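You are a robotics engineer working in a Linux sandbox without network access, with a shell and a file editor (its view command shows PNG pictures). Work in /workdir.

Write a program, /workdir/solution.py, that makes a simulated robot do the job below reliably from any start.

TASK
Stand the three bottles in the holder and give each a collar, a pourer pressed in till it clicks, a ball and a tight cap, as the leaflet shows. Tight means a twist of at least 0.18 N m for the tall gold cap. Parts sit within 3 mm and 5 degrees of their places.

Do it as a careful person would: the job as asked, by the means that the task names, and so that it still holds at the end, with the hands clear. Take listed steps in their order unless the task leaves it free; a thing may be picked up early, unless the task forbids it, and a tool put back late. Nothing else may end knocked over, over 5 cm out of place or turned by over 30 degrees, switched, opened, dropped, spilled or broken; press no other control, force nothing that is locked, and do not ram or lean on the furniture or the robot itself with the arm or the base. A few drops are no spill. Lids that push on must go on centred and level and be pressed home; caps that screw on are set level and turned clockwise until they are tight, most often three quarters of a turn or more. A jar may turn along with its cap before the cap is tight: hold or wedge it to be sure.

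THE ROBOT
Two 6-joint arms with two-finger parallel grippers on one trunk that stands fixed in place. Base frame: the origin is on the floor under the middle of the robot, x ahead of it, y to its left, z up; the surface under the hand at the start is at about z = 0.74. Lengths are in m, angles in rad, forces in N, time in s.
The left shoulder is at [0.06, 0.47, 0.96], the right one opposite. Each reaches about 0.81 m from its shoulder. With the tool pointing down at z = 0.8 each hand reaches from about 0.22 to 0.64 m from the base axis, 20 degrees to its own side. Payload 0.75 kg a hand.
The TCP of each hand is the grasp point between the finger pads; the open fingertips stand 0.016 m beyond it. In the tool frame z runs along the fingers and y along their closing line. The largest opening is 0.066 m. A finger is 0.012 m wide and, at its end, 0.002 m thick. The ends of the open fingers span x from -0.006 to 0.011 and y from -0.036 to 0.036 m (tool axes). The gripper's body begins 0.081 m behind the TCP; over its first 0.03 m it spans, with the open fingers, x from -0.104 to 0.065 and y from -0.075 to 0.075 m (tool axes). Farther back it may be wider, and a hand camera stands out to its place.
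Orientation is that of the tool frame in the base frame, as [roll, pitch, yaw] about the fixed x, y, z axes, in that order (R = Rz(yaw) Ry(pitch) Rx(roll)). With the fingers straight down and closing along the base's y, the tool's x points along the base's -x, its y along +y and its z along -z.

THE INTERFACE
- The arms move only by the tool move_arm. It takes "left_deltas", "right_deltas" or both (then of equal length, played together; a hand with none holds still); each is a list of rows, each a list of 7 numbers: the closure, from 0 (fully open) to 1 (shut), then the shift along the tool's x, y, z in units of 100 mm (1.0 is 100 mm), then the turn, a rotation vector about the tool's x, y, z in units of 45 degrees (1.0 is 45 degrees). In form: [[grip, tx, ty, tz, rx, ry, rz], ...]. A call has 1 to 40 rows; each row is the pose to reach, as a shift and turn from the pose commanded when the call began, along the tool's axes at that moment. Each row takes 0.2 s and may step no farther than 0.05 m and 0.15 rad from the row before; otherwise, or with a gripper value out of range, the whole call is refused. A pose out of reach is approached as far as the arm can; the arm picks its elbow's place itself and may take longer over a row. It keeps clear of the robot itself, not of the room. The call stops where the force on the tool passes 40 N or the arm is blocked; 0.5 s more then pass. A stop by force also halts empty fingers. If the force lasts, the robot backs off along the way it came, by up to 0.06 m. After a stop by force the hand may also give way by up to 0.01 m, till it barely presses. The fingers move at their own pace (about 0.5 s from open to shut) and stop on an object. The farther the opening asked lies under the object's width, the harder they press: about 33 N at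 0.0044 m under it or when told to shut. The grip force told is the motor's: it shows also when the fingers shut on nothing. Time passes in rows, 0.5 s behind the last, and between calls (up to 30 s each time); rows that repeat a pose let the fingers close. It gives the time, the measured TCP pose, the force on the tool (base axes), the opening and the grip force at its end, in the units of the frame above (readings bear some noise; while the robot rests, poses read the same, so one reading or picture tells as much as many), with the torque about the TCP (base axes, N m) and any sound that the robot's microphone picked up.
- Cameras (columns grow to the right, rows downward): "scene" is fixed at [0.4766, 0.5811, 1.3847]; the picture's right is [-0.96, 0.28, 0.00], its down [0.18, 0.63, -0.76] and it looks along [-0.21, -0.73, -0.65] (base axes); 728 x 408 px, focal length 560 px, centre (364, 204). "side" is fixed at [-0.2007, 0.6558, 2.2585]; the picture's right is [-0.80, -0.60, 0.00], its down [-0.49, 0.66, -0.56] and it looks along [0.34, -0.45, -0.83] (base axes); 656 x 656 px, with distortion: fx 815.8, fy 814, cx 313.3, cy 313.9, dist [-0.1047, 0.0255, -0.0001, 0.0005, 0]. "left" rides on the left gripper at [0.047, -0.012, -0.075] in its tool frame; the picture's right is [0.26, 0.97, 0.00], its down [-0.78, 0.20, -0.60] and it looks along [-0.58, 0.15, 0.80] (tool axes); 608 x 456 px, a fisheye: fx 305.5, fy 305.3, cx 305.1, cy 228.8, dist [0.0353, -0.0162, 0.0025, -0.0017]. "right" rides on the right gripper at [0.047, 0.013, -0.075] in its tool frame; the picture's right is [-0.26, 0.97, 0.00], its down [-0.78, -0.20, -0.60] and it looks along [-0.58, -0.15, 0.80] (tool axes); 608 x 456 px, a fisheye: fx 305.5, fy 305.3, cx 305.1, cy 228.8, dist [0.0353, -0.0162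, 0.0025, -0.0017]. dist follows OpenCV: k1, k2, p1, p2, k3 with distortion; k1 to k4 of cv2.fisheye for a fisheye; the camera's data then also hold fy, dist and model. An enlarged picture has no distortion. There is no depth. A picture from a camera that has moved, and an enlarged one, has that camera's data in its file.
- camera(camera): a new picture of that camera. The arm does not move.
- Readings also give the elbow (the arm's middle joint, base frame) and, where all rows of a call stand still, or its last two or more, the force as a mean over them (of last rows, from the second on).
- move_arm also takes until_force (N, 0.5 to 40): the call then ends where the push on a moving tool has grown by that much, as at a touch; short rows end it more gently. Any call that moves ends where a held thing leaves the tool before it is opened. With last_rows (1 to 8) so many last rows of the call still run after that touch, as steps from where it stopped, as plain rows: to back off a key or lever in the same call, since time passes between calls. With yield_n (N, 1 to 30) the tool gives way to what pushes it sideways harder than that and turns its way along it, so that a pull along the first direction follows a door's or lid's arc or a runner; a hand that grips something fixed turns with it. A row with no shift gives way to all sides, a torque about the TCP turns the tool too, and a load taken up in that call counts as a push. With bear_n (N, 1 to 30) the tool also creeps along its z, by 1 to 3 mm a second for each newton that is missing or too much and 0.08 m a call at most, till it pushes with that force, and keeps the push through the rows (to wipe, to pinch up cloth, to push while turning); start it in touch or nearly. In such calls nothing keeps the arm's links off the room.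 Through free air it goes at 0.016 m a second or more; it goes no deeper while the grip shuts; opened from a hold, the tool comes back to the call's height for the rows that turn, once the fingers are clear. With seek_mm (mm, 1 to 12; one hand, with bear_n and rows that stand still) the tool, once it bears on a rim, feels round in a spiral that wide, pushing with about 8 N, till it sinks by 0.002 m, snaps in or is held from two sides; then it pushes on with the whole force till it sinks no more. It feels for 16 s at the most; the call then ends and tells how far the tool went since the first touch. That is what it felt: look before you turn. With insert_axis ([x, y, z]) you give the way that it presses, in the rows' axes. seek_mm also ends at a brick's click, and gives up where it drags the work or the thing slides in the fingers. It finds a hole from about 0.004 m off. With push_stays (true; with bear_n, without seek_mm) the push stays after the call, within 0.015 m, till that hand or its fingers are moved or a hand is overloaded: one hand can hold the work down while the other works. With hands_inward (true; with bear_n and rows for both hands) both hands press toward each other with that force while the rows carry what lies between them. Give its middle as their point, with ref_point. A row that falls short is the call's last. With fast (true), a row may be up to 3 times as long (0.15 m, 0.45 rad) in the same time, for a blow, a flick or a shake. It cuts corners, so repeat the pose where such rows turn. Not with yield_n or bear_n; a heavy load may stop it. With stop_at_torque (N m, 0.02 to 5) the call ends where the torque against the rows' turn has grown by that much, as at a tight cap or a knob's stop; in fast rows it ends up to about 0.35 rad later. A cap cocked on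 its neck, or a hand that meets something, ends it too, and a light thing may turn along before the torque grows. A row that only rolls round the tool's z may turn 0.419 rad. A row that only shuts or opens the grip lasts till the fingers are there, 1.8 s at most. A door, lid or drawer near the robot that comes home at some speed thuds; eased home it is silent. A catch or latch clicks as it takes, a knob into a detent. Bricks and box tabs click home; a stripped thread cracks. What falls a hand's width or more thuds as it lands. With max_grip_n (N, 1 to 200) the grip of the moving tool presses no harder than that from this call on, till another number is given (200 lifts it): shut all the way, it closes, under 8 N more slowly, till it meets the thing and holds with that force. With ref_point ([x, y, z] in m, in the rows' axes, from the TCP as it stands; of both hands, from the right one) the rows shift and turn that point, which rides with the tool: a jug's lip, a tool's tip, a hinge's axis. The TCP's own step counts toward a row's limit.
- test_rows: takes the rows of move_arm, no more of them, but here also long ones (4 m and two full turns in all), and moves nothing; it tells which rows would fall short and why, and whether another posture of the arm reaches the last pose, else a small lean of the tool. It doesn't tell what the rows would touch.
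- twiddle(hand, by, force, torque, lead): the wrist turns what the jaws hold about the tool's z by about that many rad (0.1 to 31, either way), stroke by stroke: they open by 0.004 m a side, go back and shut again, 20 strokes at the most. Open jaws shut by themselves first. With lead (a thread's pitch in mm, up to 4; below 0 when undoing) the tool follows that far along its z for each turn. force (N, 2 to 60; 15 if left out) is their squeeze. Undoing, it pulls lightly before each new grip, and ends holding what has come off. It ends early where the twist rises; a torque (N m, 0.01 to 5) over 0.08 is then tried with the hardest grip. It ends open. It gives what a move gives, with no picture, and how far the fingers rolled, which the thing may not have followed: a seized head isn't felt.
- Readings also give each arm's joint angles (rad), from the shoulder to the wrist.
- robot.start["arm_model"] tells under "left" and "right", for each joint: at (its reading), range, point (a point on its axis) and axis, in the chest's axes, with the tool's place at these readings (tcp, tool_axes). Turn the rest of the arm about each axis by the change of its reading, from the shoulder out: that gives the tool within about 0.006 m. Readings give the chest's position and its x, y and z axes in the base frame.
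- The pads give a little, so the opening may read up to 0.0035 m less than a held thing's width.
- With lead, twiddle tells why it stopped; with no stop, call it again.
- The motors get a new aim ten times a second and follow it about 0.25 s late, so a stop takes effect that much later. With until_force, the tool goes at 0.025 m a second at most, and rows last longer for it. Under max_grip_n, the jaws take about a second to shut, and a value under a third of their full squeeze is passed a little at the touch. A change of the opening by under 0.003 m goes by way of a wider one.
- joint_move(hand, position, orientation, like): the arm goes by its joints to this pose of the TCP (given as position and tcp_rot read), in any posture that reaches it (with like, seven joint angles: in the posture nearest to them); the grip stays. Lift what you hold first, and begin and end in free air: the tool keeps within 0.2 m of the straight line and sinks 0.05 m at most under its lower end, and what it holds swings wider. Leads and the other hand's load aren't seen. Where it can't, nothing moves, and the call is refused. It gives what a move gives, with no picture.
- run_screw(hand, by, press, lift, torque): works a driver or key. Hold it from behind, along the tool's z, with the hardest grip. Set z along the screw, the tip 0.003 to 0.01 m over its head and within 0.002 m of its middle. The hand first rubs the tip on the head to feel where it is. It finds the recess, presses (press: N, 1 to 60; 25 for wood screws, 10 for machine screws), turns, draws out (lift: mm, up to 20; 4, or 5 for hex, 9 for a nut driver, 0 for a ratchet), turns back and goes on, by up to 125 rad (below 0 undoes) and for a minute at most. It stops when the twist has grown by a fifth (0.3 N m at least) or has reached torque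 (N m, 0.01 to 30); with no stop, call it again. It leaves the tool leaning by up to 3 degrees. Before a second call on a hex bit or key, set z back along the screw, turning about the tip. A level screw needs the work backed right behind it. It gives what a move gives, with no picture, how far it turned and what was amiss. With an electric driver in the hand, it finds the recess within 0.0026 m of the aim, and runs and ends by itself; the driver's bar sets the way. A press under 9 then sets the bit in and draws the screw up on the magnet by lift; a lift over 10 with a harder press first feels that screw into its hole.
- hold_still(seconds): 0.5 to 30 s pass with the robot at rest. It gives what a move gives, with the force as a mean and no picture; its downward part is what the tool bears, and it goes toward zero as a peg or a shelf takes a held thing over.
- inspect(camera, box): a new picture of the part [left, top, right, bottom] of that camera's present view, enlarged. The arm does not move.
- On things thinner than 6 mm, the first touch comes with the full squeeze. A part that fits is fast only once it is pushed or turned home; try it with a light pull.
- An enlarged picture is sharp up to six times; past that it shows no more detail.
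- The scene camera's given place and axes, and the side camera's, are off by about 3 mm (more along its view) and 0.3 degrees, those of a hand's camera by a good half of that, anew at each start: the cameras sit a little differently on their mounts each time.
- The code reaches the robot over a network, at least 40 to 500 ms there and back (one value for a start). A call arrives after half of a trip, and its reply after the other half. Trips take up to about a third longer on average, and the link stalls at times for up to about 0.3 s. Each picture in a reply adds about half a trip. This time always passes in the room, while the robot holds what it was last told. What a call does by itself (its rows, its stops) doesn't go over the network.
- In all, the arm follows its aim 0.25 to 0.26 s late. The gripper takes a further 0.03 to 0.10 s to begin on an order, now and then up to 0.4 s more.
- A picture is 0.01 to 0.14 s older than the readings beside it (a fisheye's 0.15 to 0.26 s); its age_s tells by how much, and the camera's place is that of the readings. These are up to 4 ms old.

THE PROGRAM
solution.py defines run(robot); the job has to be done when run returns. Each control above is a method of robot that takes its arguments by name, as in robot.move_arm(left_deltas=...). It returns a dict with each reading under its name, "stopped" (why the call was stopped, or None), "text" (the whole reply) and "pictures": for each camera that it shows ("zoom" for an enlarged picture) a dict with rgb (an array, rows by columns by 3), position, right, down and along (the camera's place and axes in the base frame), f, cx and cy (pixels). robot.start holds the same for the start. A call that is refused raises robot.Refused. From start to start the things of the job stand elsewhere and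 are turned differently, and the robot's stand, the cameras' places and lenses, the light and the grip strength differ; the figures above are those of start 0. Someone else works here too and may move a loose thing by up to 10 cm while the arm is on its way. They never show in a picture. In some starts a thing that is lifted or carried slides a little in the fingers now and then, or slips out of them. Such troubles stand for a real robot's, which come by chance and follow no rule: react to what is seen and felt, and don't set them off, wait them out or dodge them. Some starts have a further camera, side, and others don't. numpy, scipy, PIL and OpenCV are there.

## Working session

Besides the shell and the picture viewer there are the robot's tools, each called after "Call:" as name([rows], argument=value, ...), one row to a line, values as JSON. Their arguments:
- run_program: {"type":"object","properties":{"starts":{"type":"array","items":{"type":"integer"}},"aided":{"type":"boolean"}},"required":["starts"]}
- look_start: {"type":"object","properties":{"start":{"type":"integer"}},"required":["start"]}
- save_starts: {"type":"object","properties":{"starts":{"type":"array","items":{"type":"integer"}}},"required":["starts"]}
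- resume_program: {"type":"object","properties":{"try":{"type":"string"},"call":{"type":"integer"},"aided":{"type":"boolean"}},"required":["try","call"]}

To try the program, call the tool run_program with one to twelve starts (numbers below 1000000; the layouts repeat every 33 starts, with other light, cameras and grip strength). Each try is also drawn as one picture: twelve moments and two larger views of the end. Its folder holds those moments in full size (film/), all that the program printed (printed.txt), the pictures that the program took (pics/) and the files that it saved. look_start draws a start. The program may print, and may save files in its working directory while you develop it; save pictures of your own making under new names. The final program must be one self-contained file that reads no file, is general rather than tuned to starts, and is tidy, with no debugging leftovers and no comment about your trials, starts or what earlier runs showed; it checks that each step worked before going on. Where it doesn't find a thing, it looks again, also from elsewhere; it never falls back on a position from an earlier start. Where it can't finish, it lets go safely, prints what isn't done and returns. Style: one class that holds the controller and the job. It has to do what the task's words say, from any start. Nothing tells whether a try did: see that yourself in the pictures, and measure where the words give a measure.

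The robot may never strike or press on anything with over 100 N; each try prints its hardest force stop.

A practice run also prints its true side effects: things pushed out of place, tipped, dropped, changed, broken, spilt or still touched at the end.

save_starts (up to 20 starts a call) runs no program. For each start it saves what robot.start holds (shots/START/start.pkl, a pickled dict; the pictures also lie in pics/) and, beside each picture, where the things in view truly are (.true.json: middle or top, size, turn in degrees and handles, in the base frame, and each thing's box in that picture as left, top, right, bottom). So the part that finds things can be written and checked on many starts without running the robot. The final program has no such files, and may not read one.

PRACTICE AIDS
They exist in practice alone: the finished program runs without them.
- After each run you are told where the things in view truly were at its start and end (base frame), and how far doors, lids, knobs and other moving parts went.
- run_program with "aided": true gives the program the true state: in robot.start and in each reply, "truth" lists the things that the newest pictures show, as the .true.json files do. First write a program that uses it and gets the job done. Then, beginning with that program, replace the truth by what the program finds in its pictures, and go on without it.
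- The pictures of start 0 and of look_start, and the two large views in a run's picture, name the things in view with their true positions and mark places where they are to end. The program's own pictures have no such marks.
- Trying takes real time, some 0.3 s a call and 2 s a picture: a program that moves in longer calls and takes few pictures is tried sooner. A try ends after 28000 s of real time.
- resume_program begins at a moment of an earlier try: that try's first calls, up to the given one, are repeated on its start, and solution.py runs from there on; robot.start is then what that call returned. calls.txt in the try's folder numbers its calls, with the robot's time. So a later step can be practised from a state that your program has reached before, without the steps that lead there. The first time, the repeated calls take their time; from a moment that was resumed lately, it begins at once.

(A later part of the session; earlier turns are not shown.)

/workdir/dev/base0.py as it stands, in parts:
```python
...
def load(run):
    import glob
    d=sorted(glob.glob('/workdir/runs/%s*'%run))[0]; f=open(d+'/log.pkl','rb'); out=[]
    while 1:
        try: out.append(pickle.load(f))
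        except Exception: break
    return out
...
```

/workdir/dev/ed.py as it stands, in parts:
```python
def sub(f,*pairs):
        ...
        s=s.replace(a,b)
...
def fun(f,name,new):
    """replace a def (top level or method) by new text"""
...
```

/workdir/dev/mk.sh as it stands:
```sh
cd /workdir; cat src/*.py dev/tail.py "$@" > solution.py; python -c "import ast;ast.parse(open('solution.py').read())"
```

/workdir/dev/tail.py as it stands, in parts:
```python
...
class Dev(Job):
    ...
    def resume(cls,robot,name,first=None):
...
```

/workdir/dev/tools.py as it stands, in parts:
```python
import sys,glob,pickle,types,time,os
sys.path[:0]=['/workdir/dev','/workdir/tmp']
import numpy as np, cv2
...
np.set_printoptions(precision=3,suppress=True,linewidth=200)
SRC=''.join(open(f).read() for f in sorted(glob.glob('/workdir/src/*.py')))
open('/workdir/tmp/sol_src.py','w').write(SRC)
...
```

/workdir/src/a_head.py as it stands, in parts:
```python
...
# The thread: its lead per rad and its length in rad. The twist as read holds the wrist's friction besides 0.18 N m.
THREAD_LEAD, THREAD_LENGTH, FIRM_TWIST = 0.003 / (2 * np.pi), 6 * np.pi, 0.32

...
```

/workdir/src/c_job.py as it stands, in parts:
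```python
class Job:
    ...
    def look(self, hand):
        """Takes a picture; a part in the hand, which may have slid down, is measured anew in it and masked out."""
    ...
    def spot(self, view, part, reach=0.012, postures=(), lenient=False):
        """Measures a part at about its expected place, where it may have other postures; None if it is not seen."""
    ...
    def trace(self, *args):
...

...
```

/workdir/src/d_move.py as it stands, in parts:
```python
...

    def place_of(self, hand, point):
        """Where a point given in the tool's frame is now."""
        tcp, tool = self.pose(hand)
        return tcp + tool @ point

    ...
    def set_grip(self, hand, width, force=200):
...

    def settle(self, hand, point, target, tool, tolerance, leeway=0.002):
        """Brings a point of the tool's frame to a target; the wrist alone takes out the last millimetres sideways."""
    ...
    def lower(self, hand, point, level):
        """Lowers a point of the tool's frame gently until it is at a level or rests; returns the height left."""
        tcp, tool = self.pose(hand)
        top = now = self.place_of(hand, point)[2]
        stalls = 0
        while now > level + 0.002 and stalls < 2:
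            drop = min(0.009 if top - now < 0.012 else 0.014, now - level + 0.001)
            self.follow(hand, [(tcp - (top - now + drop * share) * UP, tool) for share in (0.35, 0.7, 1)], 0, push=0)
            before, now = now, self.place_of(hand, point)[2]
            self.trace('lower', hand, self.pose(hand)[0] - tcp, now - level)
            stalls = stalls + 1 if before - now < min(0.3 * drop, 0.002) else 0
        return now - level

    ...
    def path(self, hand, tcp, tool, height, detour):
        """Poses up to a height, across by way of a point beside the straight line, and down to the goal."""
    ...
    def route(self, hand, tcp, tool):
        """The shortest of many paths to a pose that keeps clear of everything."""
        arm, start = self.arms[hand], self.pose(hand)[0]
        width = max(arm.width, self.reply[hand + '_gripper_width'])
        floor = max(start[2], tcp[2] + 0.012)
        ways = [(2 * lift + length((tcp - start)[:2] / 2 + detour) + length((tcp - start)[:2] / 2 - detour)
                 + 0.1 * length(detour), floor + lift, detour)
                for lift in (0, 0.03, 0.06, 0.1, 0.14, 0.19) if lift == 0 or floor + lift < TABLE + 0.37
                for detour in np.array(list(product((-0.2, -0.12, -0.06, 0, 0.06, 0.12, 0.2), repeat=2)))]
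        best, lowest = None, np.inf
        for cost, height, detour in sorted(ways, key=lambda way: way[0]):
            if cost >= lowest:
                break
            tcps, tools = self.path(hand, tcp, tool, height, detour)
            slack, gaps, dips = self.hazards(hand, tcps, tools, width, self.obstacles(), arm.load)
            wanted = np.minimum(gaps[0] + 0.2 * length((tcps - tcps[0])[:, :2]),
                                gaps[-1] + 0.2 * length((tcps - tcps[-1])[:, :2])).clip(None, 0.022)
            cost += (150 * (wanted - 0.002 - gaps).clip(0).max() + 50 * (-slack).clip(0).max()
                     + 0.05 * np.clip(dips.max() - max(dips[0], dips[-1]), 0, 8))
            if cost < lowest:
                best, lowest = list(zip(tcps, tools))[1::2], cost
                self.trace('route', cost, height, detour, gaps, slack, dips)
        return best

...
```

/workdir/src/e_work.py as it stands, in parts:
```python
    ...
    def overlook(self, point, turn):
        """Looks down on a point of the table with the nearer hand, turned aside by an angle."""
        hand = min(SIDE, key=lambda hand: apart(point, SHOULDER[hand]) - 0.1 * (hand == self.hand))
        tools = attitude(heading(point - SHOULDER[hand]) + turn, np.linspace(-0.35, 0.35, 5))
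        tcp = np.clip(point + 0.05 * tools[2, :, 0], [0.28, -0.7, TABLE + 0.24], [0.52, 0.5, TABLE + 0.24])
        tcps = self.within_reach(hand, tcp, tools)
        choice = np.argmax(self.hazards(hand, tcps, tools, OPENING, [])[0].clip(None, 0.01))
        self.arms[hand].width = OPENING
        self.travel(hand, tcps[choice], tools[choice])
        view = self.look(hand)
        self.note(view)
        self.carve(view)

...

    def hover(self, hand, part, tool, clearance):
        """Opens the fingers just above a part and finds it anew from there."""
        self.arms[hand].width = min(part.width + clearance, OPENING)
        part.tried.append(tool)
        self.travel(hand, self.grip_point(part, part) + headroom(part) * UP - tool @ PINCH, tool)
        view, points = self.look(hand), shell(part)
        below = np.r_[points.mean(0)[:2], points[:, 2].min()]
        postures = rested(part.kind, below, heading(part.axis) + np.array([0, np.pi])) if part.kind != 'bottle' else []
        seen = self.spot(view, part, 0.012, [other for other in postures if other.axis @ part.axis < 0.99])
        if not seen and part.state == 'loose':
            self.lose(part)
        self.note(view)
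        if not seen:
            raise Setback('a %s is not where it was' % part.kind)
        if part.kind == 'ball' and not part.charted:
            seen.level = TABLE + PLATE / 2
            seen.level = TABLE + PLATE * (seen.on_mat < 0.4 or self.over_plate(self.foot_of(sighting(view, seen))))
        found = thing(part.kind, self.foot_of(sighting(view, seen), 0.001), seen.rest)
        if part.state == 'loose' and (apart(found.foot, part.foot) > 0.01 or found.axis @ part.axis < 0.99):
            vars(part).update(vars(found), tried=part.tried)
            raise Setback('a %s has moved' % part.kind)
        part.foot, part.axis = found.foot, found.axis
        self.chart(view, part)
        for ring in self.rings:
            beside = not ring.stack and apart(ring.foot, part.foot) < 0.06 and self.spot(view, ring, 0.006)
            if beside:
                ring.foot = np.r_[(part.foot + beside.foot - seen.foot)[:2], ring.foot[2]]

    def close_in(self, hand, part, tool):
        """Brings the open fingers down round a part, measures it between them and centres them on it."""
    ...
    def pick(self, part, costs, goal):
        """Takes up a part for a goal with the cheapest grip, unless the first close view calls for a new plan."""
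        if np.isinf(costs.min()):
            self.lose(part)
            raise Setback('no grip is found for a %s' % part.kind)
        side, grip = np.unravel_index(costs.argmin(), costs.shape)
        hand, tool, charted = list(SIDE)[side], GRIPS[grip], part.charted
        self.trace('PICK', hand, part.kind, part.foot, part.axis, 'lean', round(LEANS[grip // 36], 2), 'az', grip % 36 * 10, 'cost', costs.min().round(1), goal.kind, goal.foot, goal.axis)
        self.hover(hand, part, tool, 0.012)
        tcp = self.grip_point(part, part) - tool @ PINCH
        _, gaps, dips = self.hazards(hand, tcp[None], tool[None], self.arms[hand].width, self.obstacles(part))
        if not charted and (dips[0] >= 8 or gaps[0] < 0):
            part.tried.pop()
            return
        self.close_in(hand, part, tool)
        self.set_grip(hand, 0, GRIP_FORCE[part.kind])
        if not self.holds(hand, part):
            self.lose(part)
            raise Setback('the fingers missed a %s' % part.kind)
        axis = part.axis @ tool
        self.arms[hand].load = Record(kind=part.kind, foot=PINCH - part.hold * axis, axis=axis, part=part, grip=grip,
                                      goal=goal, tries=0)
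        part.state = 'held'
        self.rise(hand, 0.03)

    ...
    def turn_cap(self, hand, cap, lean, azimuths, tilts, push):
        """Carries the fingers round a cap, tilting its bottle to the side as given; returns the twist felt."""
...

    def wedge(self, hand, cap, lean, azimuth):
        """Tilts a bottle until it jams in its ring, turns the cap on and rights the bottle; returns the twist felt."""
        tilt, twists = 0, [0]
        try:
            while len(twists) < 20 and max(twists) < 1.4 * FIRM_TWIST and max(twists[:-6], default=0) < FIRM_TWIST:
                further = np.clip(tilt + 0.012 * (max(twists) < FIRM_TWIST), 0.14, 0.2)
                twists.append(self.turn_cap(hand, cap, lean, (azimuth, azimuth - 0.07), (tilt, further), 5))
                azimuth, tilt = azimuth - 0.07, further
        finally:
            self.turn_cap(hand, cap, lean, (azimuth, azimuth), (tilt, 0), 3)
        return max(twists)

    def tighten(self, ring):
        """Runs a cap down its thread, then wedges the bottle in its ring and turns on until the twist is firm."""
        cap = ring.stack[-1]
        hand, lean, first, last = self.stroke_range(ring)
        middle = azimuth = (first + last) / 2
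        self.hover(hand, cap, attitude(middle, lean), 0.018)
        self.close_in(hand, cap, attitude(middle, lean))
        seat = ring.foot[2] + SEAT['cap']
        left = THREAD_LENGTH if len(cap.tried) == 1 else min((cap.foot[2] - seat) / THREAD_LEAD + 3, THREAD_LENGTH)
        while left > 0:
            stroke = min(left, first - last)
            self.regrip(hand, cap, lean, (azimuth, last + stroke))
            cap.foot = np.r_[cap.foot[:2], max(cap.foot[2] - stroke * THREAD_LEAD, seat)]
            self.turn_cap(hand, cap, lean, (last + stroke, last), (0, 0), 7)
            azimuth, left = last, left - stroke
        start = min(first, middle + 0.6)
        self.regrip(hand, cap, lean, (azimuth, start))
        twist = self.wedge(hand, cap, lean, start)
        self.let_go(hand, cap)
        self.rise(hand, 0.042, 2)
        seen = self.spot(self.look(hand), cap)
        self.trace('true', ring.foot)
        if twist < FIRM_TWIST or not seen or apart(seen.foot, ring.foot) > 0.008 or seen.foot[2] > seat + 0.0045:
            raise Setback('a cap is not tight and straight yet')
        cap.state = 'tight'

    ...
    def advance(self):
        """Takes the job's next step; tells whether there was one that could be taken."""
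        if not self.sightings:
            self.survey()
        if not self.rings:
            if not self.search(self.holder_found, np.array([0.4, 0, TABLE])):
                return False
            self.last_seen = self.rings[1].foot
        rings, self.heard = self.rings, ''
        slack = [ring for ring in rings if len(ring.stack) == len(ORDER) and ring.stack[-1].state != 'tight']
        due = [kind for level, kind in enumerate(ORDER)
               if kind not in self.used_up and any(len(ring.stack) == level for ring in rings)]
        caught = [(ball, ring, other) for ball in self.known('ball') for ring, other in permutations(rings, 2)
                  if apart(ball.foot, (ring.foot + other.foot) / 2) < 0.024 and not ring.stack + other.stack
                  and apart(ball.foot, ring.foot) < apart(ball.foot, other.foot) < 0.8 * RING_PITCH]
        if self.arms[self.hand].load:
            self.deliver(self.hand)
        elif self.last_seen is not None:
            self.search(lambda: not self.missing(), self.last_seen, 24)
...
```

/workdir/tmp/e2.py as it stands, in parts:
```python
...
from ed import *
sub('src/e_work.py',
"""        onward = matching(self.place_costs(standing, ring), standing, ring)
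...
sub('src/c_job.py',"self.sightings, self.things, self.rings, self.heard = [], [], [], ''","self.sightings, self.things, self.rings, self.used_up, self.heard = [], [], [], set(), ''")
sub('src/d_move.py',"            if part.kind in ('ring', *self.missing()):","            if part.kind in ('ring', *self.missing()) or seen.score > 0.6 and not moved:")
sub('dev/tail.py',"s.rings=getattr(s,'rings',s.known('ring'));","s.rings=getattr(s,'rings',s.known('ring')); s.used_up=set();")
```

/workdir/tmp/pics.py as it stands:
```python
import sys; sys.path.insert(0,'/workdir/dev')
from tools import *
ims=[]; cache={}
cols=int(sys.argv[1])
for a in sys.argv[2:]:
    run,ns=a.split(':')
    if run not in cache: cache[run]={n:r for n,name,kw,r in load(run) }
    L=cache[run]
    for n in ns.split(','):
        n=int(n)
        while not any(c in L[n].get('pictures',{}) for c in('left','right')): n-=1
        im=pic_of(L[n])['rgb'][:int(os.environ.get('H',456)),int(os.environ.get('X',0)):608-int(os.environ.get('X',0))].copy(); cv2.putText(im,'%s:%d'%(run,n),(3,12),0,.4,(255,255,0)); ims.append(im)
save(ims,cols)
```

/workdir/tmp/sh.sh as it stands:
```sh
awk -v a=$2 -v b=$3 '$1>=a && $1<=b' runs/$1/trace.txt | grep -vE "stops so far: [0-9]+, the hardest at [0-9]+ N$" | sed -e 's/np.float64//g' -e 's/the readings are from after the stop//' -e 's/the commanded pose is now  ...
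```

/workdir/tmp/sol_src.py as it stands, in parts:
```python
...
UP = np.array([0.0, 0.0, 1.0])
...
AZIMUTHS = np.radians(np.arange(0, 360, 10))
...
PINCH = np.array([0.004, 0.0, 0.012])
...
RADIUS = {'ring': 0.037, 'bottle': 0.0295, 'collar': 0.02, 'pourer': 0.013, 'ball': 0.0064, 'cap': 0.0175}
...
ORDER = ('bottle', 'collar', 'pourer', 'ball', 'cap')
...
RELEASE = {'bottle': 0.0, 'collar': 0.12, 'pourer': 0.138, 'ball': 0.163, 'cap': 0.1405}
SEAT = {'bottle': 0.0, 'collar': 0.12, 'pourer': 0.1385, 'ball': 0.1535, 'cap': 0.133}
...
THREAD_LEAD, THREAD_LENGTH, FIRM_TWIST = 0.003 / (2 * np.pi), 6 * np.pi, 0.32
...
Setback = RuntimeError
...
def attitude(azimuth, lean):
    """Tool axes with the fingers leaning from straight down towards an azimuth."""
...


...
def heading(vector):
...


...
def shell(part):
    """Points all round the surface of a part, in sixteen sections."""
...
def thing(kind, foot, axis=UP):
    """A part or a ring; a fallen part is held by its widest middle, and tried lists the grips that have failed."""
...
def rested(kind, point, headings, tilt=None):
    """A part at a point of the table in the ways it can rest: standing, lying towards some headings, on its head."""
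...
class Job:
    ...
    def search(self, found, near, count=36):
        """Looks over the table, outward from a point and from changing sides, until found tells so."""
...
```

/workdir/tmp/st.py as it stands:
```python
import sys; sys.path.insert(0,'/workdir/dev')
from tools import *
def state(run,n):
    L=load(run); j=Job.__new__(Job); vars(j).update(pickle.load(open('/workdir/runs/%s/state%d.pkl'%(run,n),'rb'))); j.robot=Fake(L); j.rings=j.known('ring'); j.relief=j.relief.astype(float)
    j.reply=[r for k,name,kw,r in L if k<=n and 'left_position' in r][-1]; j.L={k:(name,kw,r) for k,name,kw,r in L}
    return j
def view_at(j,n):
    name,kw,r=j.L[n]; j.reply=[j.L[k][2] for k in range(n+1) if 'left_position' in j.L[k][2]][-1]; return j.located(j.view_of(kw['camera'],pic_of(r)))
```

```bash
cd /workdir && sh tmp/sh.sh 036_start148 97 135 150 | grep -v -E "route"
```

```text
97 221/395 follow r miss [-1. -5. -2. -1. 2. 2.] .---++ F [-0.1, 1.8, -9.7] w 0.0406
97 221/395 plan collar [[1.4, 1.4, 1.4], [0.0, 0.0, 0.0], [0.0, 0.0, 0.0]] 2 2
97 221/395 PICK right collar [ 0.577 -0.474 0.74 ] [0. 0. 1.] lean 0.0 az 60 cost 0.0 ring [ 0.361 -0.109 0.746] [0. 0. 1.]
98 226/400 follow r miss [ 1. 3. -5. 3. 12. 7.] .++.-. F [2.9, 0.1, 5.0] w 0.0516
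99 226/403 spot collar [ 0.577 -0.474 0.74 ] d [-0. 1.2 -0.2] score 0.61 share 1.00 col 0.57 [0. 0. 1.] [0.65 0.19 0.15 0.36]
99 226/403 settle [-1.6 2.4 0. ]
100 228/405 follow r miss [ 1. 1. -4. 5. 7. 3.] ...++- F [-4.4, 1.7, 2.5] w 0.0516
100 228/405 settle [-0.3 1.3 0.7]
101 230/407 follow r miss [ 1. 5. -2. -0. 3. 1.] .+..-. F [3.5, -1.3, 4.9] w 0.0516
102 230/408 spot collar [ 0.577 -0.473 0.74 ] d [-0.2 -0.1 0. ] score 0.59 share 1.00 col 0.59
102 230/408 settle [-1.2 0.4 -6.2]
103 232/410 follow r miss [ 0. 1. -1. -0. -2. 1.] .+..-. F [-7.2, -0.3, 5.0] w 0.0516
103 232/410 settle [ 0.5 0.1 -0.3]
105 236/414 follow r miss [ 2. -6. 6. -0. -13. 2.] .--.+. F [-1.0, 0.4, -8.3] w 0.0389
105 236/414 DELIVER right collar ring [ 0.361 -0.109 0.746] az 110
106 241/422 follow r miss [ 3. 1. -5. -0. 8. 4.] .++.-. F [2.9, 3.3, 4.9] w 0.0389
107 241/425 held collar mid [ 5.1 0. 11.5] axis [ 0.007 0.005 -1. ] score 0.66 share 0.90
107 241/425 spot bottle [ 0.361 -0.109 0.746] d [0.8 0.7 0.4] score 0.73 share 0.95 col 0.67
108 243/427 follow r miss [-5. -1. -2. 5. -1. -3.] .++.-. F [4.3, 5.7, 4.7] w 0.0389
108 243/427 settle [ 1.8 -0.3 0.3]
109 244/429 follow r miss [ 3. -1. -2. -0. 4. -2.] ...--+ F [4.3, 6.4, 4.7] w 0.0389
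109 244/429 settle [-1.1 0.6 1.4]
110 245/430 follow r miss [-0. -0. -5. 1. 3. -2.] ...+.. F [5.5, 6.4, 3.8] w 0.0389
110 245/430 settle [0.4 0.8 2.8]
111 246/432 follow r miss [ -3. -2. -0. 1. -11. -2.] .--++- F [1.0, 0.3, -9.1] w 0.0389
111 246/432 settle [2.6 1.1 0.9]
112 247/433 follow r miss [ 1. 1. 1. 1. -0. 3.] ...--. F [7.4, 9.1, -3.5] w 0.0389
112 247/433 settle [-0.9 0.3 0.3]
113 249/435 follow r miss [ 2. 6. 8. 1. -4. 3.] .++.-. F [3.7, 4.2, 11.5] w 0.0391
113 249/435 lower [ 2. 0.7 -4.1] left 30.6
114 250/438 follow r miss [ 2. 10. 7. 2. -2. 2.] .++.-. F [3.4, 3.3, 12.8] w 0.0396
114 250/438 lower [ 2.2 0.9 -6.5] left 28.2
115 252/440 follow r miss [ 2. 7. 9. -1. -8. 4.] .++.-. F [-1.1, -3.2, 8.1] w 0.0396
115 252/440 lower [ 1.5 0.6 -9.6] left 25.1
116 253/442 follow r miss [ 2. 9. 6. -1. -3. 3.] .++.-. F [2.2, 1.1, 11.3] w 0.0396
116 253/442 lower [ 1.6 0.9 -12.4] left 22.3
117 255/445 follow r miss [ 1. 13. 2. 0. 2. 2.] .++.-. F [-0.3, -0.9, 10.2] w 0.0372
117 255/445 lower [ 1.6 1.1 -19.6] left 15.1
118 257/448 follow r miss [ 1. 17. 9. 1. -7. 1.] .++.-. F [4.9, 3.6, 16.2] w 0.0355
118 257/448 lower [ 2.2 1.5 -23.1] left 11.6
119 259/451 follow r miss [ 1. 19. 6. -1. -7. 0.] .++.-. F [3.1, 2.3, 14.6] w 0.0353
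119 259/451 lower [ 1.5 1. -25. ] left 9.6
120 260/454 follow r miss [ 1. 19. 5. 0. -4. 1.] .++.-. F [1.8, 1.4, 16.5] w 0.035
120 260/454 lower [ 1.6 1.5 -25.3] left 9.3
120 260/454 SETBACK a collar did not go in
121 262/457 follow r miss [ -5. -0. -11. 0. 7. -2.] .--.+. F [-0.2, -1.2, -8.1] w 0.0341
121 262/457 DELIVER right collar ring [ 0.361 -0.109 0.746] az 70
122 265/461 follow r miss [ 1. 1. 5. 1. -3. 8.] .++.-. F [2.1, 2.6, 5.8] w 0.0341
123 265/464 held collar mid [ 1.9 -2.7 5.5] axis [-0.012 -0.049 -0.999] score 0.19 share 0.77
123 265/464 spot bottle [ 0.361 -0.109 0.746] d [ 0.3 -0.4 0.1] score 0.75 share 0.94 col 0.66
123 265/464 SETBACK a collar is not seen together with its bottle
124 267/466 follow r miss [-1. -4. -5. -1. 3. -6.] ..-.+. F [-0.1, -0.6, -8.9] w 0.0341
124 267/466 DELIVER right collar ring [ 0.361 -0.109 0.746] az 30
125 270/470 follow r miss [-4. -4. 8. -0. -3. -2.] .++.-. F [2.1, 3.5, 6.2] w 0.0341
126 270/473 held collar mid [ 1.7 -2.7 6.6] axis [ 0.022 0.042 -0.999] score 0.19 share 0.76
126 270/473 spot bottle [ 0.361 -0.109 0.746] d [ 0. -0.3 0.1] score 0.69 share 0.94 col 0.70
126 270/473 SETBACK a collar is not seen together with its bottle
127 273/476 follow r miss [ 2. -7. -1. 1. 2. -1.] ..-.+. F [-0.6, 0.1, -7.8] w 0.0341
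127 273/482 DELIVER right collar collar [ 0.302 -0.01 0.74 ] az 70
128 282/494 follow r miss [ 1. 1. 5. -3. -1. 9.] .++.-. F [0.9, 3.0, 4.5] w 0.0341
129 282/497 held collar mid [ 5.1 -0.5 9.8] axis [ 0.122 -0.036 -0.992] score 0.19 share 0.81
130 284/499 follow r miss [ 1. 3. 4. 5. -7. -1.] .++--+ F [2.2, 3.8, 5.3] w 0.0341
130 284/499 settle [-1.5 0.1 -3.9]
131 285/501 follow r miss [ 0. 3. -2. 1. 2. -1.] .+..-. F [3.1, 4.5, 5.3] w 0.0341
131 285/501 settle [-0.6 -0.3 -1.1]
132 287/503 follow r miss [-1. 3. -2. -1. -7. 1.] .+..-. F [-4.0, -9.9, 8.1] w 0.0341
132 287/503 lower [-1.3 -1.1 -7.8] left 0.3
135 291/507 follow r miss [ 1. 2. -10. 8. 5. -1.] .--.+. F [-0.6, -1.5, -8.5] w 0.054
135 291/507 plan collar [[1.2, 1.2, 1.6], [0.0, 0.0, 0.4], [0.0, 0.0, 0.4]] 2 1
135 291/507 PICK right collar [ 0.302 -0.01 0.74 ] [0. 0. 1.] lean 0.0 az 70 cost 0.0 ring [ 0.361 -0.201 0.746] [0. 0. 1.]
```

```bash
cd /workdir/tmp && grep -E "spot cap|SETBACK" ../runs/036_start147/trace.txt | awk '$1>566' | grep -v "not where" | cut -c1-120 | awk 'NR%4==1 || /missed|0\.[5-9][0-9] share/' | head -24; python pics.py 2 036_start147:558,675 036_start148:107,123
```

```text
567 985/1640 spot cap [ 0.412 -0.009  0.88 ] d [  4.6 -10.4  -4.6] score 0.21 share 1.00 col 0.42 [0. 0. 1.] [0.25 0.13 
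579 1004/1664 spot cap [ 0.412 -0.009  0.88 ] d [  3.8 -10.7  -1.6] score 0.19 share 1.00 col 0.43 [0. 0. 1.] [0.23 0.12
591 1022/1690 spot cap [ 0.412 -0.009  0.88 ] d [ 4.6 -9.8 -3.2] score 0.22 share 1.00 col 0.43 [0. 0. 1.] [0.26 0.14 0.
603 1041/1716 spot cap [ 0.412 -0.009  0.88 ] d [  4.2 -10.9  -1.8] score 0.20 share 1.00 col 0.43 [0. 0. 1.] [0.24 0.13
615 1060/1743 spot cap [ 0.412 -0.009  0.88 ] d [  3.6 -11.7  -1.1] score 0.17 share 1.00 col 0.42 [0. 0. 1.] [0.21 0.11
627 1078/1769 spot cap [ 0.412 -0.009  0.88 ] d [  3.7 -12.5   0.2] score 0.21 share 1.00 col 0.42 [0. 0. 1.] [0.25 0.13
636 1090/1786 SETBACK the fingers missed a cap
641 1097/1795 spot cap [ 0.42  -0.022  0.876] d [-6.8 12.9 43.9] score 0.21 share 0.71 col 0.84 [ 0.  0. -1.] [0.13 0.1 
653 1116/1828 spot cap [ 0.42  -0.022  0.876] d [-12.6   7.2  -3.8] score 0.16 share 0.63 col 0.80 [0. 0. 1.] [0.13 0.09
665 1135/1853 spot cap [ 0.42  -0.022  0.876] d [-10.    9.1  -1.4] score 0.17 share 0.64 col 0.86 [0. 0. 1.] [0.13 0.12
677 1155/1881 spot cap [ 0.42  -0.022  0.876] d [-10.2   9.   -1. ] score 0.18 share 0.64 col 0.85 [0. 0. 1.] [0.14 0.1 
```

View /workdir/tmp/m1.png

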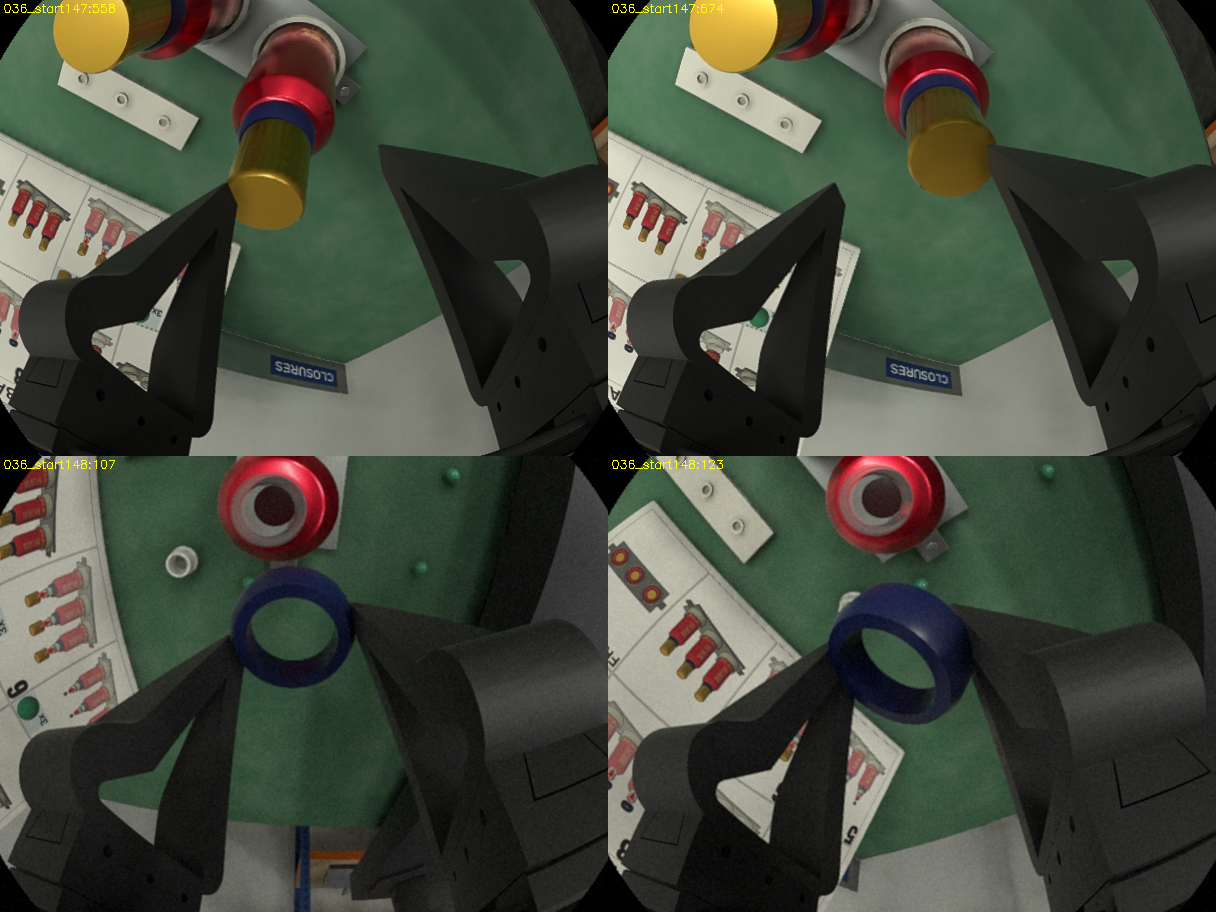

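```bash
cd /workdir && cat > tmp/wd2.py <<'EOF'
import sys,glob,re,numpy as np,pickle
for f in sorted(sum((glob.glob('/workdir/runs/%s*/trace.txt'%a) for a in sys.argv[1:]),[])):
    cur=[];out=[]
    for l in open(f):
        m=re.search(r'^(\d+) .*turn az (\S+) tilt (\S+) twist (\S+) lag (\S+) push (\S+) Fz \S+ \[(.*)\] (\S+)',l)
        if not m: continue
        n,az,tilt,tw,push=m.group(1),float(m.group(2)),float(m.group(3)),float(m.group(4)),m.group(6)
        off=np.hypot(*map(float,m.group(7).split()[:2]))
        if push=='5': cur.append((tilt,tw,off,float(m.group(8))*1e3))
        if push=='3' and cur:
            c=np.array(cur); out.append('n%d %.2f/%.2f off%.0f w%.1f%+.1f'%(len(c),c[:,1].max(),np.sort(c[:,1])[-3:].mean(),c[-1,2],c[0,3],c[:,3].min()-c[0,3])); cur=[]
    print(f.split('/')[-2][9:],' | '.join(out))
EOF
python tmp/wd2.py 034 035 036
```

```text
100 n9 0.47/0.43 off21 w33.8-0.7 | n9 0.50/0.40 off23 w33.8-0.8 | n3 0.46/0.27 off20 w33.1+0.0
102 n7 0.45/0.37 off23 w33.8-0.7 | n10 0.58/0.46 off22 w33.8-0.7 | n7 0.46/0.39 off22 w33.8-0.7
103 n13 0.42/0.40 off21 w33.9-0.8 | n15 0.42/0.40 off21 w33.5-1.1 | n17 0.45/0.42 off17 w33.5-1.9
104 
107 n18 0.39/0.38 off14 w34.0-5.2 | n14 0.45/0.41 off21 w34.1-1.6 | n14 0.41/0.36 off18 w34.0-1.4
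109 n6 0.46/0.37 off20 w33.6-0.5 | n10 0.52/0.41 off23 w33.9-0.8 | n6 0.45/0.35 off22 w33.6-0.5
110 
112 n10 0.40/0.35 off23 w33.4-0.3 | n9 0.46/0.37 off23 w33.8-0.7 | n10 0.46/0.39 off22 w33.8-0.7
113 n5 0.60/0.43 off22 w33.2+0.0 | n7 0.52/0.43 off21 w33.0+0.0 | n9 0.49/0.41 off22 w33.8-0.6
114 n9 0.50/0.41 off21 w33.8-0.7 | n14 0.44/0.43 off21 w33.8-1.4 | n6 0.54/0.43 off22 w33.1+0.0
115 n14 0.41/0.40 off22 w33.8-1.2 | n12 0.40/0.38 off22 w33.7-0.9 | n14 0.46/0.41 off20 w33.8-1.4
120 n9 0.47/0.40 off20 w33.8-0.9 | n9 0.35/0.34 off19 w33.8-0.9 | n8 0.48/0.38 off21 w33.8-0.6
104 n15 0.40/0.38 off19 w33.8-0.9 | n11 0.50/0.39 off24 w33.4-2.0 | n15 0.35/0.34 off19 w33.8-0.6
110 n17 0.43/0.43 off17 w33.7-2.0 | n11 0.47/0.42 off23 w33.7-0.7 | n7 0.50/0.44 off22 w33.3-0.3
132 n9 0.51/0.39 off23 w33.9-0.8 | n9 0.49/0.41 off24 w33.9-0.8 | n14 0.44/0.40 off19 w33.9-1.7
138 n9 0.39/0.36 off21 w33.2+0.0 | n13 0.34/0.34 off22 w34.0-1.2 | n14 0.42/0.41 off20 w34.0-0.8
139 n9 0.54/0.41 off24 w33.8-0.7 | n8 0.49/0.40 off22 w33.8-0.7 | n7 0.49/0.41 off22 w33.6-0.5
141 n10 0.49/0.38 off22 w33.5-0.4 | n8 0.46/0.37 off22 w33.8-0.7 | n7 0.48/0.41 off22 w33.1+0.0
144 n13 0.44/0.37 off20 w33.8-1.3 | n13 0.44/0.40 off20 w33.8-0.9 | n5 0.46/0.34 off22 w33.2+0.0
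149 n10 0.48/0.41 off22 w33.8-0.6 | n10 0.49/0.38 off23 w33.8-0.8 | n9 0.46/0.41 off22 w33.8-0.6
150 n7 0.45/0.37 off21 w33.8-0.7 | n9 0.37/0.35 off20 w33.6-0.7 | n6 0.51/0.42 off22 w33.1+0.0
151 n9 0.47/0.41 off24 w33.9-0.9 | n6 0.51/0.40 off21 w33.0+0.0 | n9 0.50/0.40 off24 w33.9-0.9
152 n8 0.47/0.35 off24 w33.8-0.7 | n8 0.49/0.37 off24 w33.8-0.7 | n10 0.61/0.45 off23 w33.8-0.7
154 n9 0.35/0.32 off20 w33.3-0.2 | n11 0.45/0.44 off23 w33.8-0.7 | n14 0.42/0.41 off19 w33.8-1.0
133 n13 0.44/0.41 off20 w33.9-1.1 | n15 0.41/0.39 off21 w33.9-0.8 | n14 0.37/0.35 off19 w33.5-1.5
134 n13 0.42/0.42 off23 w34.0-1.6 | n9 0.33/0.29 off22 w33.6-0.5 | n8 0.48/0.37 off26 w33.9-0.8
135 n5 0.45/0.36 off19 w33.0+0.0 | n9 0.47/0.40 off23 w33.8-0.8 | n13 0.43/0.40 off23 w33.9-0.8
136 n9 0.52/0.43 off23 w33.8-0.8 | n5 0.53/0.42 off22 w33.1+0.0 | n11 0.50/0.42 off22 w33.5-0.5
137 n14 0.44/0.42 off22 w33.8-0.7 | n10 0.40/0.38 off21 w33.5-0.6 | n9 0.50/0.41 off23 w33.8-0.7
140 n13 0.42/0.41 off21 w33.8-1.0 | n14 0.43/0.43 off19 w34.0-1.2 | n14 0.43/0.41 off21 w34.0-1.0
142 n5 0.47/0.38 off20 w33.0+0.0 | n10 0.49/0.42 off23 w33.9-0.7 | n9 0.48/0.40 off22 w33.9-0.9
145 n19 0.37/0.35 off15 w33.8-4.3 | n15 0.39/0.38 off20 w33.8-1.0 | n12 0.34/0.33 off19 w33.8-1.0
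146 n9 0.45/0.35 off22 w33.8-0.7 | n10 0.37/0.34 off22 w33.4-0.4 | n6 0.53/0.42 off23 w33.0+0.0
147 n19 0.37/0.35 off13 w34.0-3.7 | n9 0.34/0.32 off21 w33.3-0.4
148 n13 0.36/0.34 off22 w34.1-1.2 | n16 0.41/0.39 off20 w34.1-1.9 | n13 0.35/0.34 off23 w34.1-1.0
153 n7 0.51/0.42 off22 w33.7-0.4 | n14 0.45/0.40 off19 w33.7-1.4 | n6 0.50/0.44 off23 w33.0+0.0
```

```bash
cd /workdir && cat > tmp/lw.py <<'EOF'
import sys,glob,re,numpy as np,collections
D=collections.defaultdict(list)
for f in sorted(sum((glob.glob('/workdir/runs/%s*/trace.txt'%a) for a in sys.argv[1:]),[])):
    cur=None
    for l in open(f):
        w=l.split()
        if ' DELIVER ' in l: cur=dict(kind=w[4]+'>'+w[5][:4],at=f.split('/')[-2][:3]+'_'+f.split('/')[-2][9:]+':'+w[0],w=[],off=[],left=[],ns=0,dirs=''); D[cur['kind']].append(cur)
        elif ' PICK ' in l or 'strokes' in l: cur=None
        elif cur is not None and w[2]=='follow': width=float(w[-1])*1e3; sg=re.search(r'\] ([-+.]{6}) ',l).group(1); cur['dirs']+=sg[1] if not cur['left'] else ''
        elif cur is not None and w[2]=='settle': cur['miss']=np.array(re.findall(r'-?\d+\.\d*',l.split('settle')[1]),float); cur['w0']=width; cur['ns']+=1
        elif cur is not None and w[2]=='lower':
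            v=np.array(re.findall(r'-?\d+\.\d*',l.split('lower')[1]),float); cur['w'].append(width-cur['w0']); cur['off'].append(np.hypot(*(v[:2]-cur['miss'][:2]))); cur['left'].append(v[3])
for k,v in sorted(D.items()):
    v=[c for c in v if c['w']]
    if 'ring' not in k: continue
    o=np.array([c['off'][0] for c in v]); print(k,len(v),'first off pct',np.percentile(o,[50,90,97,100]).round(1),'settles',np.mean([c['ns'] for c in v]).round(1),'left max',sorted(c['left'][-1] for c in v)[-3:])
    for c in sorted(v,key=lambda c:-np.abs(c['w']).max())[:3]: print('    ',c['at'],c['dirs'],np.round(c['w'],1),np.round(c['off'],1),np.round(c['left']))
    up=np.array([c['dirs'].replace('.','')[-1:]=='-' for c in v]); print('   after up',up.sum(),o[up].mean().round(2),'else',o[~up].mean().round(2))
EOF
python tmp/lw.py 034 035 036 2>&1 | sed 's/np.float64//g' | cut -c1-200
```

```text
ball>ring 104 first off pct [0.9 1.9 2.4 2.6] settles 3.5 left max [(3.1), (3.8), (4.0)]
     036_133:245 .+.... [-0.4] [2.] [1.]
     034_100:246 .+. [-0.2] [1.6] [1.]
     036_136:270 ++..+ [-0.1] [0.9] [0.]
   after up 22 1.06 else 1.02
bottle>ring 131 first off pct [1.1 2.1 2.6 3.7] settles 3.2 left max [(11.3), (11.6), (24.4)]
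     034_110:711 ++.+ [0.  0.  0.4 0.4 0.4] [2.3 1.1 3.9 4.  3.2] [20. 12. 10. 10. 10.]
     034_110:749 -+....+ [0.  0.  0.4 0. ] [1.6 1.7 5.  3.9] [20. 12. 10. 10.]
     034_110:996 ++.+ [ 0.   0.  -0.4 -0.4 -0.4] [0.2 0.4 4.4 4.2 3.4] [21. 12. 10. 10. 10.]
   after up 17 1.2 else 1.21
cap>ring 102 first off pct [0.9 1.7 2.2 3. ] settles 3.7 left max [(1.5), (1.9), (2.0)]
     036_145:431 .-..-. [0.  0.  0.4] [0.3 0.9 0.9] [23. 16.  1.]
     034_114:273 -+--.. [0.  0.  0.4] [2.2 1.1 2.3] [20. 10.  0.]
     034_109:321 .+-+...... [ 0.   0.  -0.3] [1.6 2.4 2.1] [19.  4. -0.]
   after up 26 1.13 else 0.98
collar>ring 106 first off pct [0.8 1.6 2.2 2.9] settles 3.5 left max [(2.3), (2.4), (9.3)]
     036_148:105 ++..-.+ [ 0.2  0.7  0.7  0.7 -1.7 -3.4 -3.6 -3.9] [2.9 3.2 2.4 2.6 2.6 3.3 2.5 2.8] [31. 28. 25. 22. 15. 12. 10.  9.]
     034_112:114 .+-...+ [0.  0.  0.  0.4] [1.  0.9 0.3 0.5] [25. 18.  4.  2.]
     035_139:103 ++...-... [0.  0.  0.  0.  0.4] [0.5 0.7 1.2 1.1 1.5] [23. 17.  6.  2.  0.]
   after up 12 1.09 else 0.84
pourer>ring 105 first off pct [0.7 1.4 2.1 3.6] settles 3.6 left max [(2.4), (2.5), (2.7)]
     034_112:203 +-. [0.  0.4] [0.1 0.2] [ 9. -0.]
     035_138:210 ++-...+ [0.  0.4] [0.5 0.8] [9. 1.]
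     035_139:210 ... [0.  0.4] [0.3 1.4] [ 6. -0.]
   after up 10 0.82 else 0.87
```

```bash
cd /workdir && cat > tmp/e4.py <<'EOF'
import sys,re,glob; sys.path.insert(0,'/workdir/dev')
from ed import *
for f in glob.glob('/workdir/src/*.py'):
    s=open(f).read(); open(f,'w').write(s.replace("self.reply[hand + '_gripper_width']","self.opening(hand)"))
sub('src/d_move.py',
"""    def place_of(self, hand, point):
""",
"""    def opening(self, hand):
        return self.reply[hand + '_gripper_width']

    def place_of(self, hand, point):
""",
"""        \"\"\"Lowers a point of the tool's frame gently until it is at a level or rests; returns the height left.\"\"\"
""",
"""        \"\"\"Lowers a point of the load to a level, unless it rests or shifts in the fingers; returns the height left.\"\"\"
""",
"""        stalls = 0
        while now > level + 0.002 and stalls < 2:
""",
"""        stalls, width = 0, self.opening(hand)
        while now > level + 0.002 and stalls < 2 and abs(self.opening(hand) - width) < 0.00065:
""")
sub('src/e_work.py',
"    def hover(self, hand, part, tool, clearance):\n        \"\"\"Opens the fingers just above a part and finds it anew from there.\"\"\"",
"    def hover(self, hand, part, tool, clearance, postures):\n        \"\"\"Opens the fingers just above a part and finds it anew from there, perhaps in another posture.\"\"\"",
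"""        view, points = self.look(hand), shell(part)
        below = np.r_[points.mean(0)[:2], points[:, 2].min()]
        postures = rested(part.kind, below, heading(part.axis) + np.array([0, np.pi])) if part.kind != 'bottle' else []
""",
"""        view = self.look(hand)
""",
"""        self.hover(hand, part, tool, 0.012)
""",
"""        below = np.r_[shell(part).mean(0)[:2], shell(part)[:, 2].min()]
        postures = rested(part.kind, below, heading(part.axis) + np.array([0, np.pi])) if part.kind != 'bottle' else []
        self.hover(hand, part, tool, 0.012, postures)
""",
"""        slack = [ring for ring in rings if len(ring.stack) == len(ORDER) and ring.stack[-1].state != 'tight']
""",
"""        slack = [ring for ring in rings for cap in ring.stack[4:] if cap.state != 'tight' and len(cap.tried) < 8]
""")
fun('src/e_work.py','wedge','''
    def wedge(self, hand, cap, lean, azimuth):
        """Tilts a bottle until it jams in its ring, turns the cap on and rights the bottle; returns the twist felt.

        It turns on a little after the twist is firm, but not once the fingers begin to roll off the cap.
        """
        tilt, twists, width = 0, [0], self.opening(hand)
        try:
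            while (len(twists) < 20 and max(twists) < 1.4 * FIRM_TWIST and max(twists[:-4], default=0) < FIRM_TWIST
                   and self.opening(hand) > width - 0.0015):
                further = np.clip(tilt + 0.012 * (max(twists) < FIRM_TWIST), 0.14, 0.2)
                twists.append(self.turn_cap(hand, cap, lean, (azimuth, azimuth - 0.07), (tilt, further), 5))
                azimuth, tilt = azimuth - 0.07, further
        finally:
            self.turn_cap(hand, cap, lean, (azimuth, azimuth), (tilt, 0), 3)
        return max(twists)

    def find_cap(self, hand, ring, tool):
        """Brings the open fingers down round a ring's cap; a bottle that is found leaning is set upright."""
        cap = ring.stack[-1]
        upright = np.r_[ring.foot[:2], np.clip(cap.foot[2], ring.foot[2] + SEAT['cap'], ring.foot[2] + RELEASE['cap'])]
        cap.foot, cap.axis = upright, UP
        axes = attitude(AZIMUTHS[::3], np.pi - 0.12)[..., 2] if cap.tried else []
        self.hover(hand, cap, tool, 0.018, [thing('cap', upright + SEAT['cap'] * (axis - UP), axis) for axis in axes])
        self.close_in(hand, cap, tool)
        if cap.axis[2] < 0.999:
            self.set_grip(hand, 0)
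            self.settle(hand, PINCH, upright + cap.hold * UP, tool, 0.003, 0.004)
            raise Setback('a bottle was leaning')
''')
sub('src/e_work.py',
"""        self.hover(hand, cap, attitude(middle, lean), 0.018)
        self.close_in(hand, cap, attitude(middle, lean))
""",
"""        self.find_cap(hand, ring, attitude(middle, lean))
""")
EOF
python tmp/e4.py && ls runs/036_start147/state55* && cat > dev/exp6.py <<'EOF'
def run(robot):
    Dev.resume(robot,'036_start147/state556').run()
EOF
sh dev/mk.sh dev/exp6.py; sed -n '555,559p' runs/036_start147/calls.txt | cut -c1-100; python - <<'EOF'
import sys; sys.path.insert(0,'/workdir/dev')
from tools import *
import glob
for d in sorted(glob.glob('/workdir/runs/036_*')):
    L=load(d.split('/')[-1]); print(d[-3:],round(np.percentile([r['right_gripper_force'] for n,a,k,r in L if 'right_gripper_force' in r],90),1),end='; ')
EOF
```

```text
runs/036_start147/state556.pkl
runs/036_start147/state559.pkl
555 967.7 s move_arm
556 968.6 s joint_move
557 971.4 s move_arm
558 971.5 s camera
559 974.1 s move_arm
133 25.0; 134 26.0; 135 32.0; 136 32.1; 137 32.8; 140 25.0; 142 33.0; 145 24.0; 146 32.9; 147 23.0; 148 22.0; 153 32.9; 
```

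```bash
cd /workdir && cat > tmp/e5.py <<'EOF'
import sys,re,glob; sys.path.insert(0,'/workdir/dev')
from ed import *
sub('src/a_head.py',"6 * np.pi, 0.32","6 * np.pi, 0.3")
sub('src/e_work.py',"max(twists) < 1.4 * FIRM_TWIST and max(twists[:-4], default=0) < FIRM_TWIST","max(twists) < 1.5 * FIRM_TWIST and max(twists[:-5], default=0) < FIRM_TWIST",
"0.012 * (max(twists) < FIRM_TWIST)","0.012 * (max(twists) < 1.2 * FIRM_TWIST)")
EOF
python tmp/e5.py; sh dev/mk.sh dev/exp6.py; grep -h TEXT runs/03[456]_*/trace.txt | sed -E 's/^[0-9]+ [0-9/]+ //; s/[0-9]+/N/g' | sort | uniq -c | cut -c1-150
```

```text
    105 TEXT move_arm heard: snap
      1 TEXT move_arm heard: thud, thud | stopped in row N (left hand): the held thing left the tool; the commanded pose is now the measured one
      1 TEXT move_arm stopped in row N (right hand): the arm was blocked (hand on something outside); the commanded pose is now the measured one
      5 TEXT move_arm stopped in row N (right hand): the held thing left the tool; the commanded pose is now the measured one
```

Call:
resume_program(try="036_start147", call=556)

```text
start 147: the program ran to its end; ended at 1011 s after 26 calls; force stops 0; side effects: none; picture: runs/037_start147/film.png
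truly, at the start (base frame, m): small red bottle middle [0.479, 0.165, 0.815], turned 76.0 degrees; neck collar middle [0.445, -0.292, 0.746], turned 148.0 degrees; valve ball middle [0.612, -0.286, 0.746], turned -31.0 degrees; small red bottle middle [0.572, 0.136, 0.815], turned 155.0 degrees; neck collar middle [0.547, -0.415, 0.746], turned 99.0 degrees; valve ball middle [0.513, -0.339, 0.746], turned 101.0 degrees; small red bottle middle [0.268, 0.017, 0.815], turned 29.0 degrees; neck collar middle [0.277, -0.222, 0.746], turned 95.0 degrees; valve ball middle [0.363, 0.06, 0.746], turned -149.0 degrees; pourer middle [0.251, -0.137, 0.753], turned 116.0 degrees; tall gold cap middle [0.322, -0.115, 0.759], turned -43.0 degrees; pourer middle [0.341, -0.487, 0.753], turned -15.0 degrees; tall gold cap middle [0.518, 0.044, 0.759], turned -74.0 degrees; pourer middle [0.55, -0.289, 0.753], turned 47.0 degrees; tall gold cap middle [0.31, -0.426, 0.759], turned -150.0 degrees; ball rest middle [0.535, -0.13, 0.744], turned -90.0 degrees
truly, at the end (base frame, m): small red bottle middle [0.421, -0.008, 0.826], turned 161.0 degrees; neck collar middle [0.43, -0.009, 0.877], turned 11.0 degrees; valve ball middle [0.411, -0.1, 0.906], turned -168.0 degrees; small red bottle middle [0.41, -0.1, 0.821], turned -3.0 degrees; neck collar middle [0.41, -0.1, 0.872], turned -40.0 degrees; valve ball middle [0.41, -0.191, 0.906], turned -70.0 degrees; small red bottle middle [0.41, -0.192, 0.821], turned 177.0 degrees; neck collar middle [0.409, -0.192, 0.872], turned -97.0 degrees; valve ball middle [0.437, -0.008, 0.909], turned 61.0 degrees; pourer middle [0.435, -0.008, 0.902], turned -132.0 degrees; tall gold cap middle [0.41, -0.192, 0.898], turned -73.0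 degrees; pourer middle [0.41, -0.192, 0.898], turned -157.0 degrees; tall gold cap middle [0.435, -0.008, 0.903], turned -47.0 degrees; pourer middle [0.41, -0.1, 0.898], turned -104.0 degrees; tall gold cap middle [0.41, -0.1, 0.898], turned -116.0 degrees
Trying again: a cap is not where it was.
Trying again: a cap is not where it was.
Trying again: a cap is not where it was.
Trying again: a cap is not between the fingers.
Trying again: a cap is not where it was.
Trying again: a cap is not where it was.
Trying again: a cap is not where it was.
Not done: a cap is not tight.
```

```bash
cd /workdir && grep -E "spot|SETB" runs/037_start147/trace.txt | cut -c1-170; cat > tmp/t1.py <<'EOF'
from st import *
j=state('036_start147',556); v=view_at(j,558); ring=max(j.rings,key=lambda r:r.foot[1]); cap=ring.stack[-1]
print(ring.foot)
for az in (0,0.5,-0.5):
  for t in (0.12,0.165):
    ax=attitude(az,np.pi-t)[:,2]; g=thing('cap',ring.foot+SEAT['cap']*ax+RADIUS['bottle']*t*UP,ax)
    j.trace=lambda w,v,s,*a: print(az,t,ax.round(2),s.foot.round(4),s.axis.round(3),round(s.score,2),round(s.share,2))
    cap.state='held'; j.spot(v,g)
EOF
cd tmp; python t1.py
```

```text
3 972/5 spot cap [ 0.411 -0.007  0.88 ] d [ 6.1 -9.8 -8.4] score 0.22 share 1.00 col 0.43
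3 972/5 SETBACK a cap is not where it was
6 977/10 spot cap [ 0.411 -0.007  0.88 ] d [ 6.8 -9.9 -8.6] score 0.28 share 1.00 col 0.44
6 977/11 SETBACK a cap is not where it was
9 981/15 spot cap [ 0.411 -0.007  0.88 ] d [ 6.9 -9.9 -8.7] score 0.28 share 1.00 col 0.44
9 981/15 SETBACK a cap is not where it was
12 986/21 spot cap [ 0.411 -0.007  0.88 ] d [  8.4  -8.8 -11.5] score 0.31 share 1.00 col 0.45
15 990/25 spot cap [ 0.417 -0.018  0.876] d [-0.8 -0.2  1.5] score 0.16 share 1.00 col 0.46
15 990/25 SETBACK a cap is not between the fingers
18 994/28 spot cap [ 0.411 -0.007  0.879] d [  5.5 -11.9  -2.2] score 0.23 share 1.00 col 0.43
18 994/29 SETBACK a cap is not where it was
21 998/33 spot cap [ 0.411 -0.007  0.879] d [ 6.1 -9.7 -6.6] score 0.26 share 1.00 col 0.43
21 998/33 SETBACK a cap is not where it was
24 1002/37 spot cap [ 0.411 -0.007  0.879] d [ 6.  -9.7 -8.5] score 0.26 share 1.00 col 0.43
24 1002/38 SETBACK a cap is not where it was
[ 0.411 -0.007  0.746]
0 0.12 [0.12 0.   0.99] [ 0.434 -0.008  0.885] [ 0.135 -0.01   0.991] 0.74 0.64
0 0.165 [0.16 0.   0.99] [ 0.433 -0.009  0.886] [ 0.156 -0.019  0.988] 0.75 0.64
0.5 0.12 [0.11 0.06 0.99] [ 0.434 -0.008  0.885] [ 0.131 -0.004  0.991] 0.7 0.64
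0.5 0.165 [0.14 0.08 0.99] [ 0.434 -0.009  0.885] [0.168 0.009 0.986] 0.78 0.64
-0.5 0.12 [ 0.11 -0.06  0.99] [ 0.434 -0.008  0.885] [ 0.136 -0.015  0.991] 0.73 0.64
-0.5 0.165 [ 0.14 -0.08  0.99] [ 0.433 -0.008  0.886] [ 0.157 -0.023  0.987] 0.75 0.64
```

```bash
cd /workdir && cat > tmp/e6.py <<'EOF'
import sys,re,glob; sys.path.insert(0,'/workdir/dev')
from ed import *
sub('src/e_work.py',"""        axes = attitude(AZIMUTHS[::3], np.pi - 0.12)[..., 2] if cap.tried else []
        self.hover(hand, cap, tool, 0.018, [thing('cap', upright + SEAT['cap'] * (axis - UP), axis) for axis in axes])
""","""        leaning = [thing('cap', upright + SEAT['cap'] * (axis - UP) + 0.005 * UP, axis)
                   for axis in attitude(AZIMUTHS[::3], np.pi - 0.15)[..., 2] if cap.tried]
        self.hover(hand, cap, tool, 0.018, leaning)
""")
EOF
python tmp/e6.py; sh dev/mk.sh dev/exp6.py
```

```text
(no output)
```

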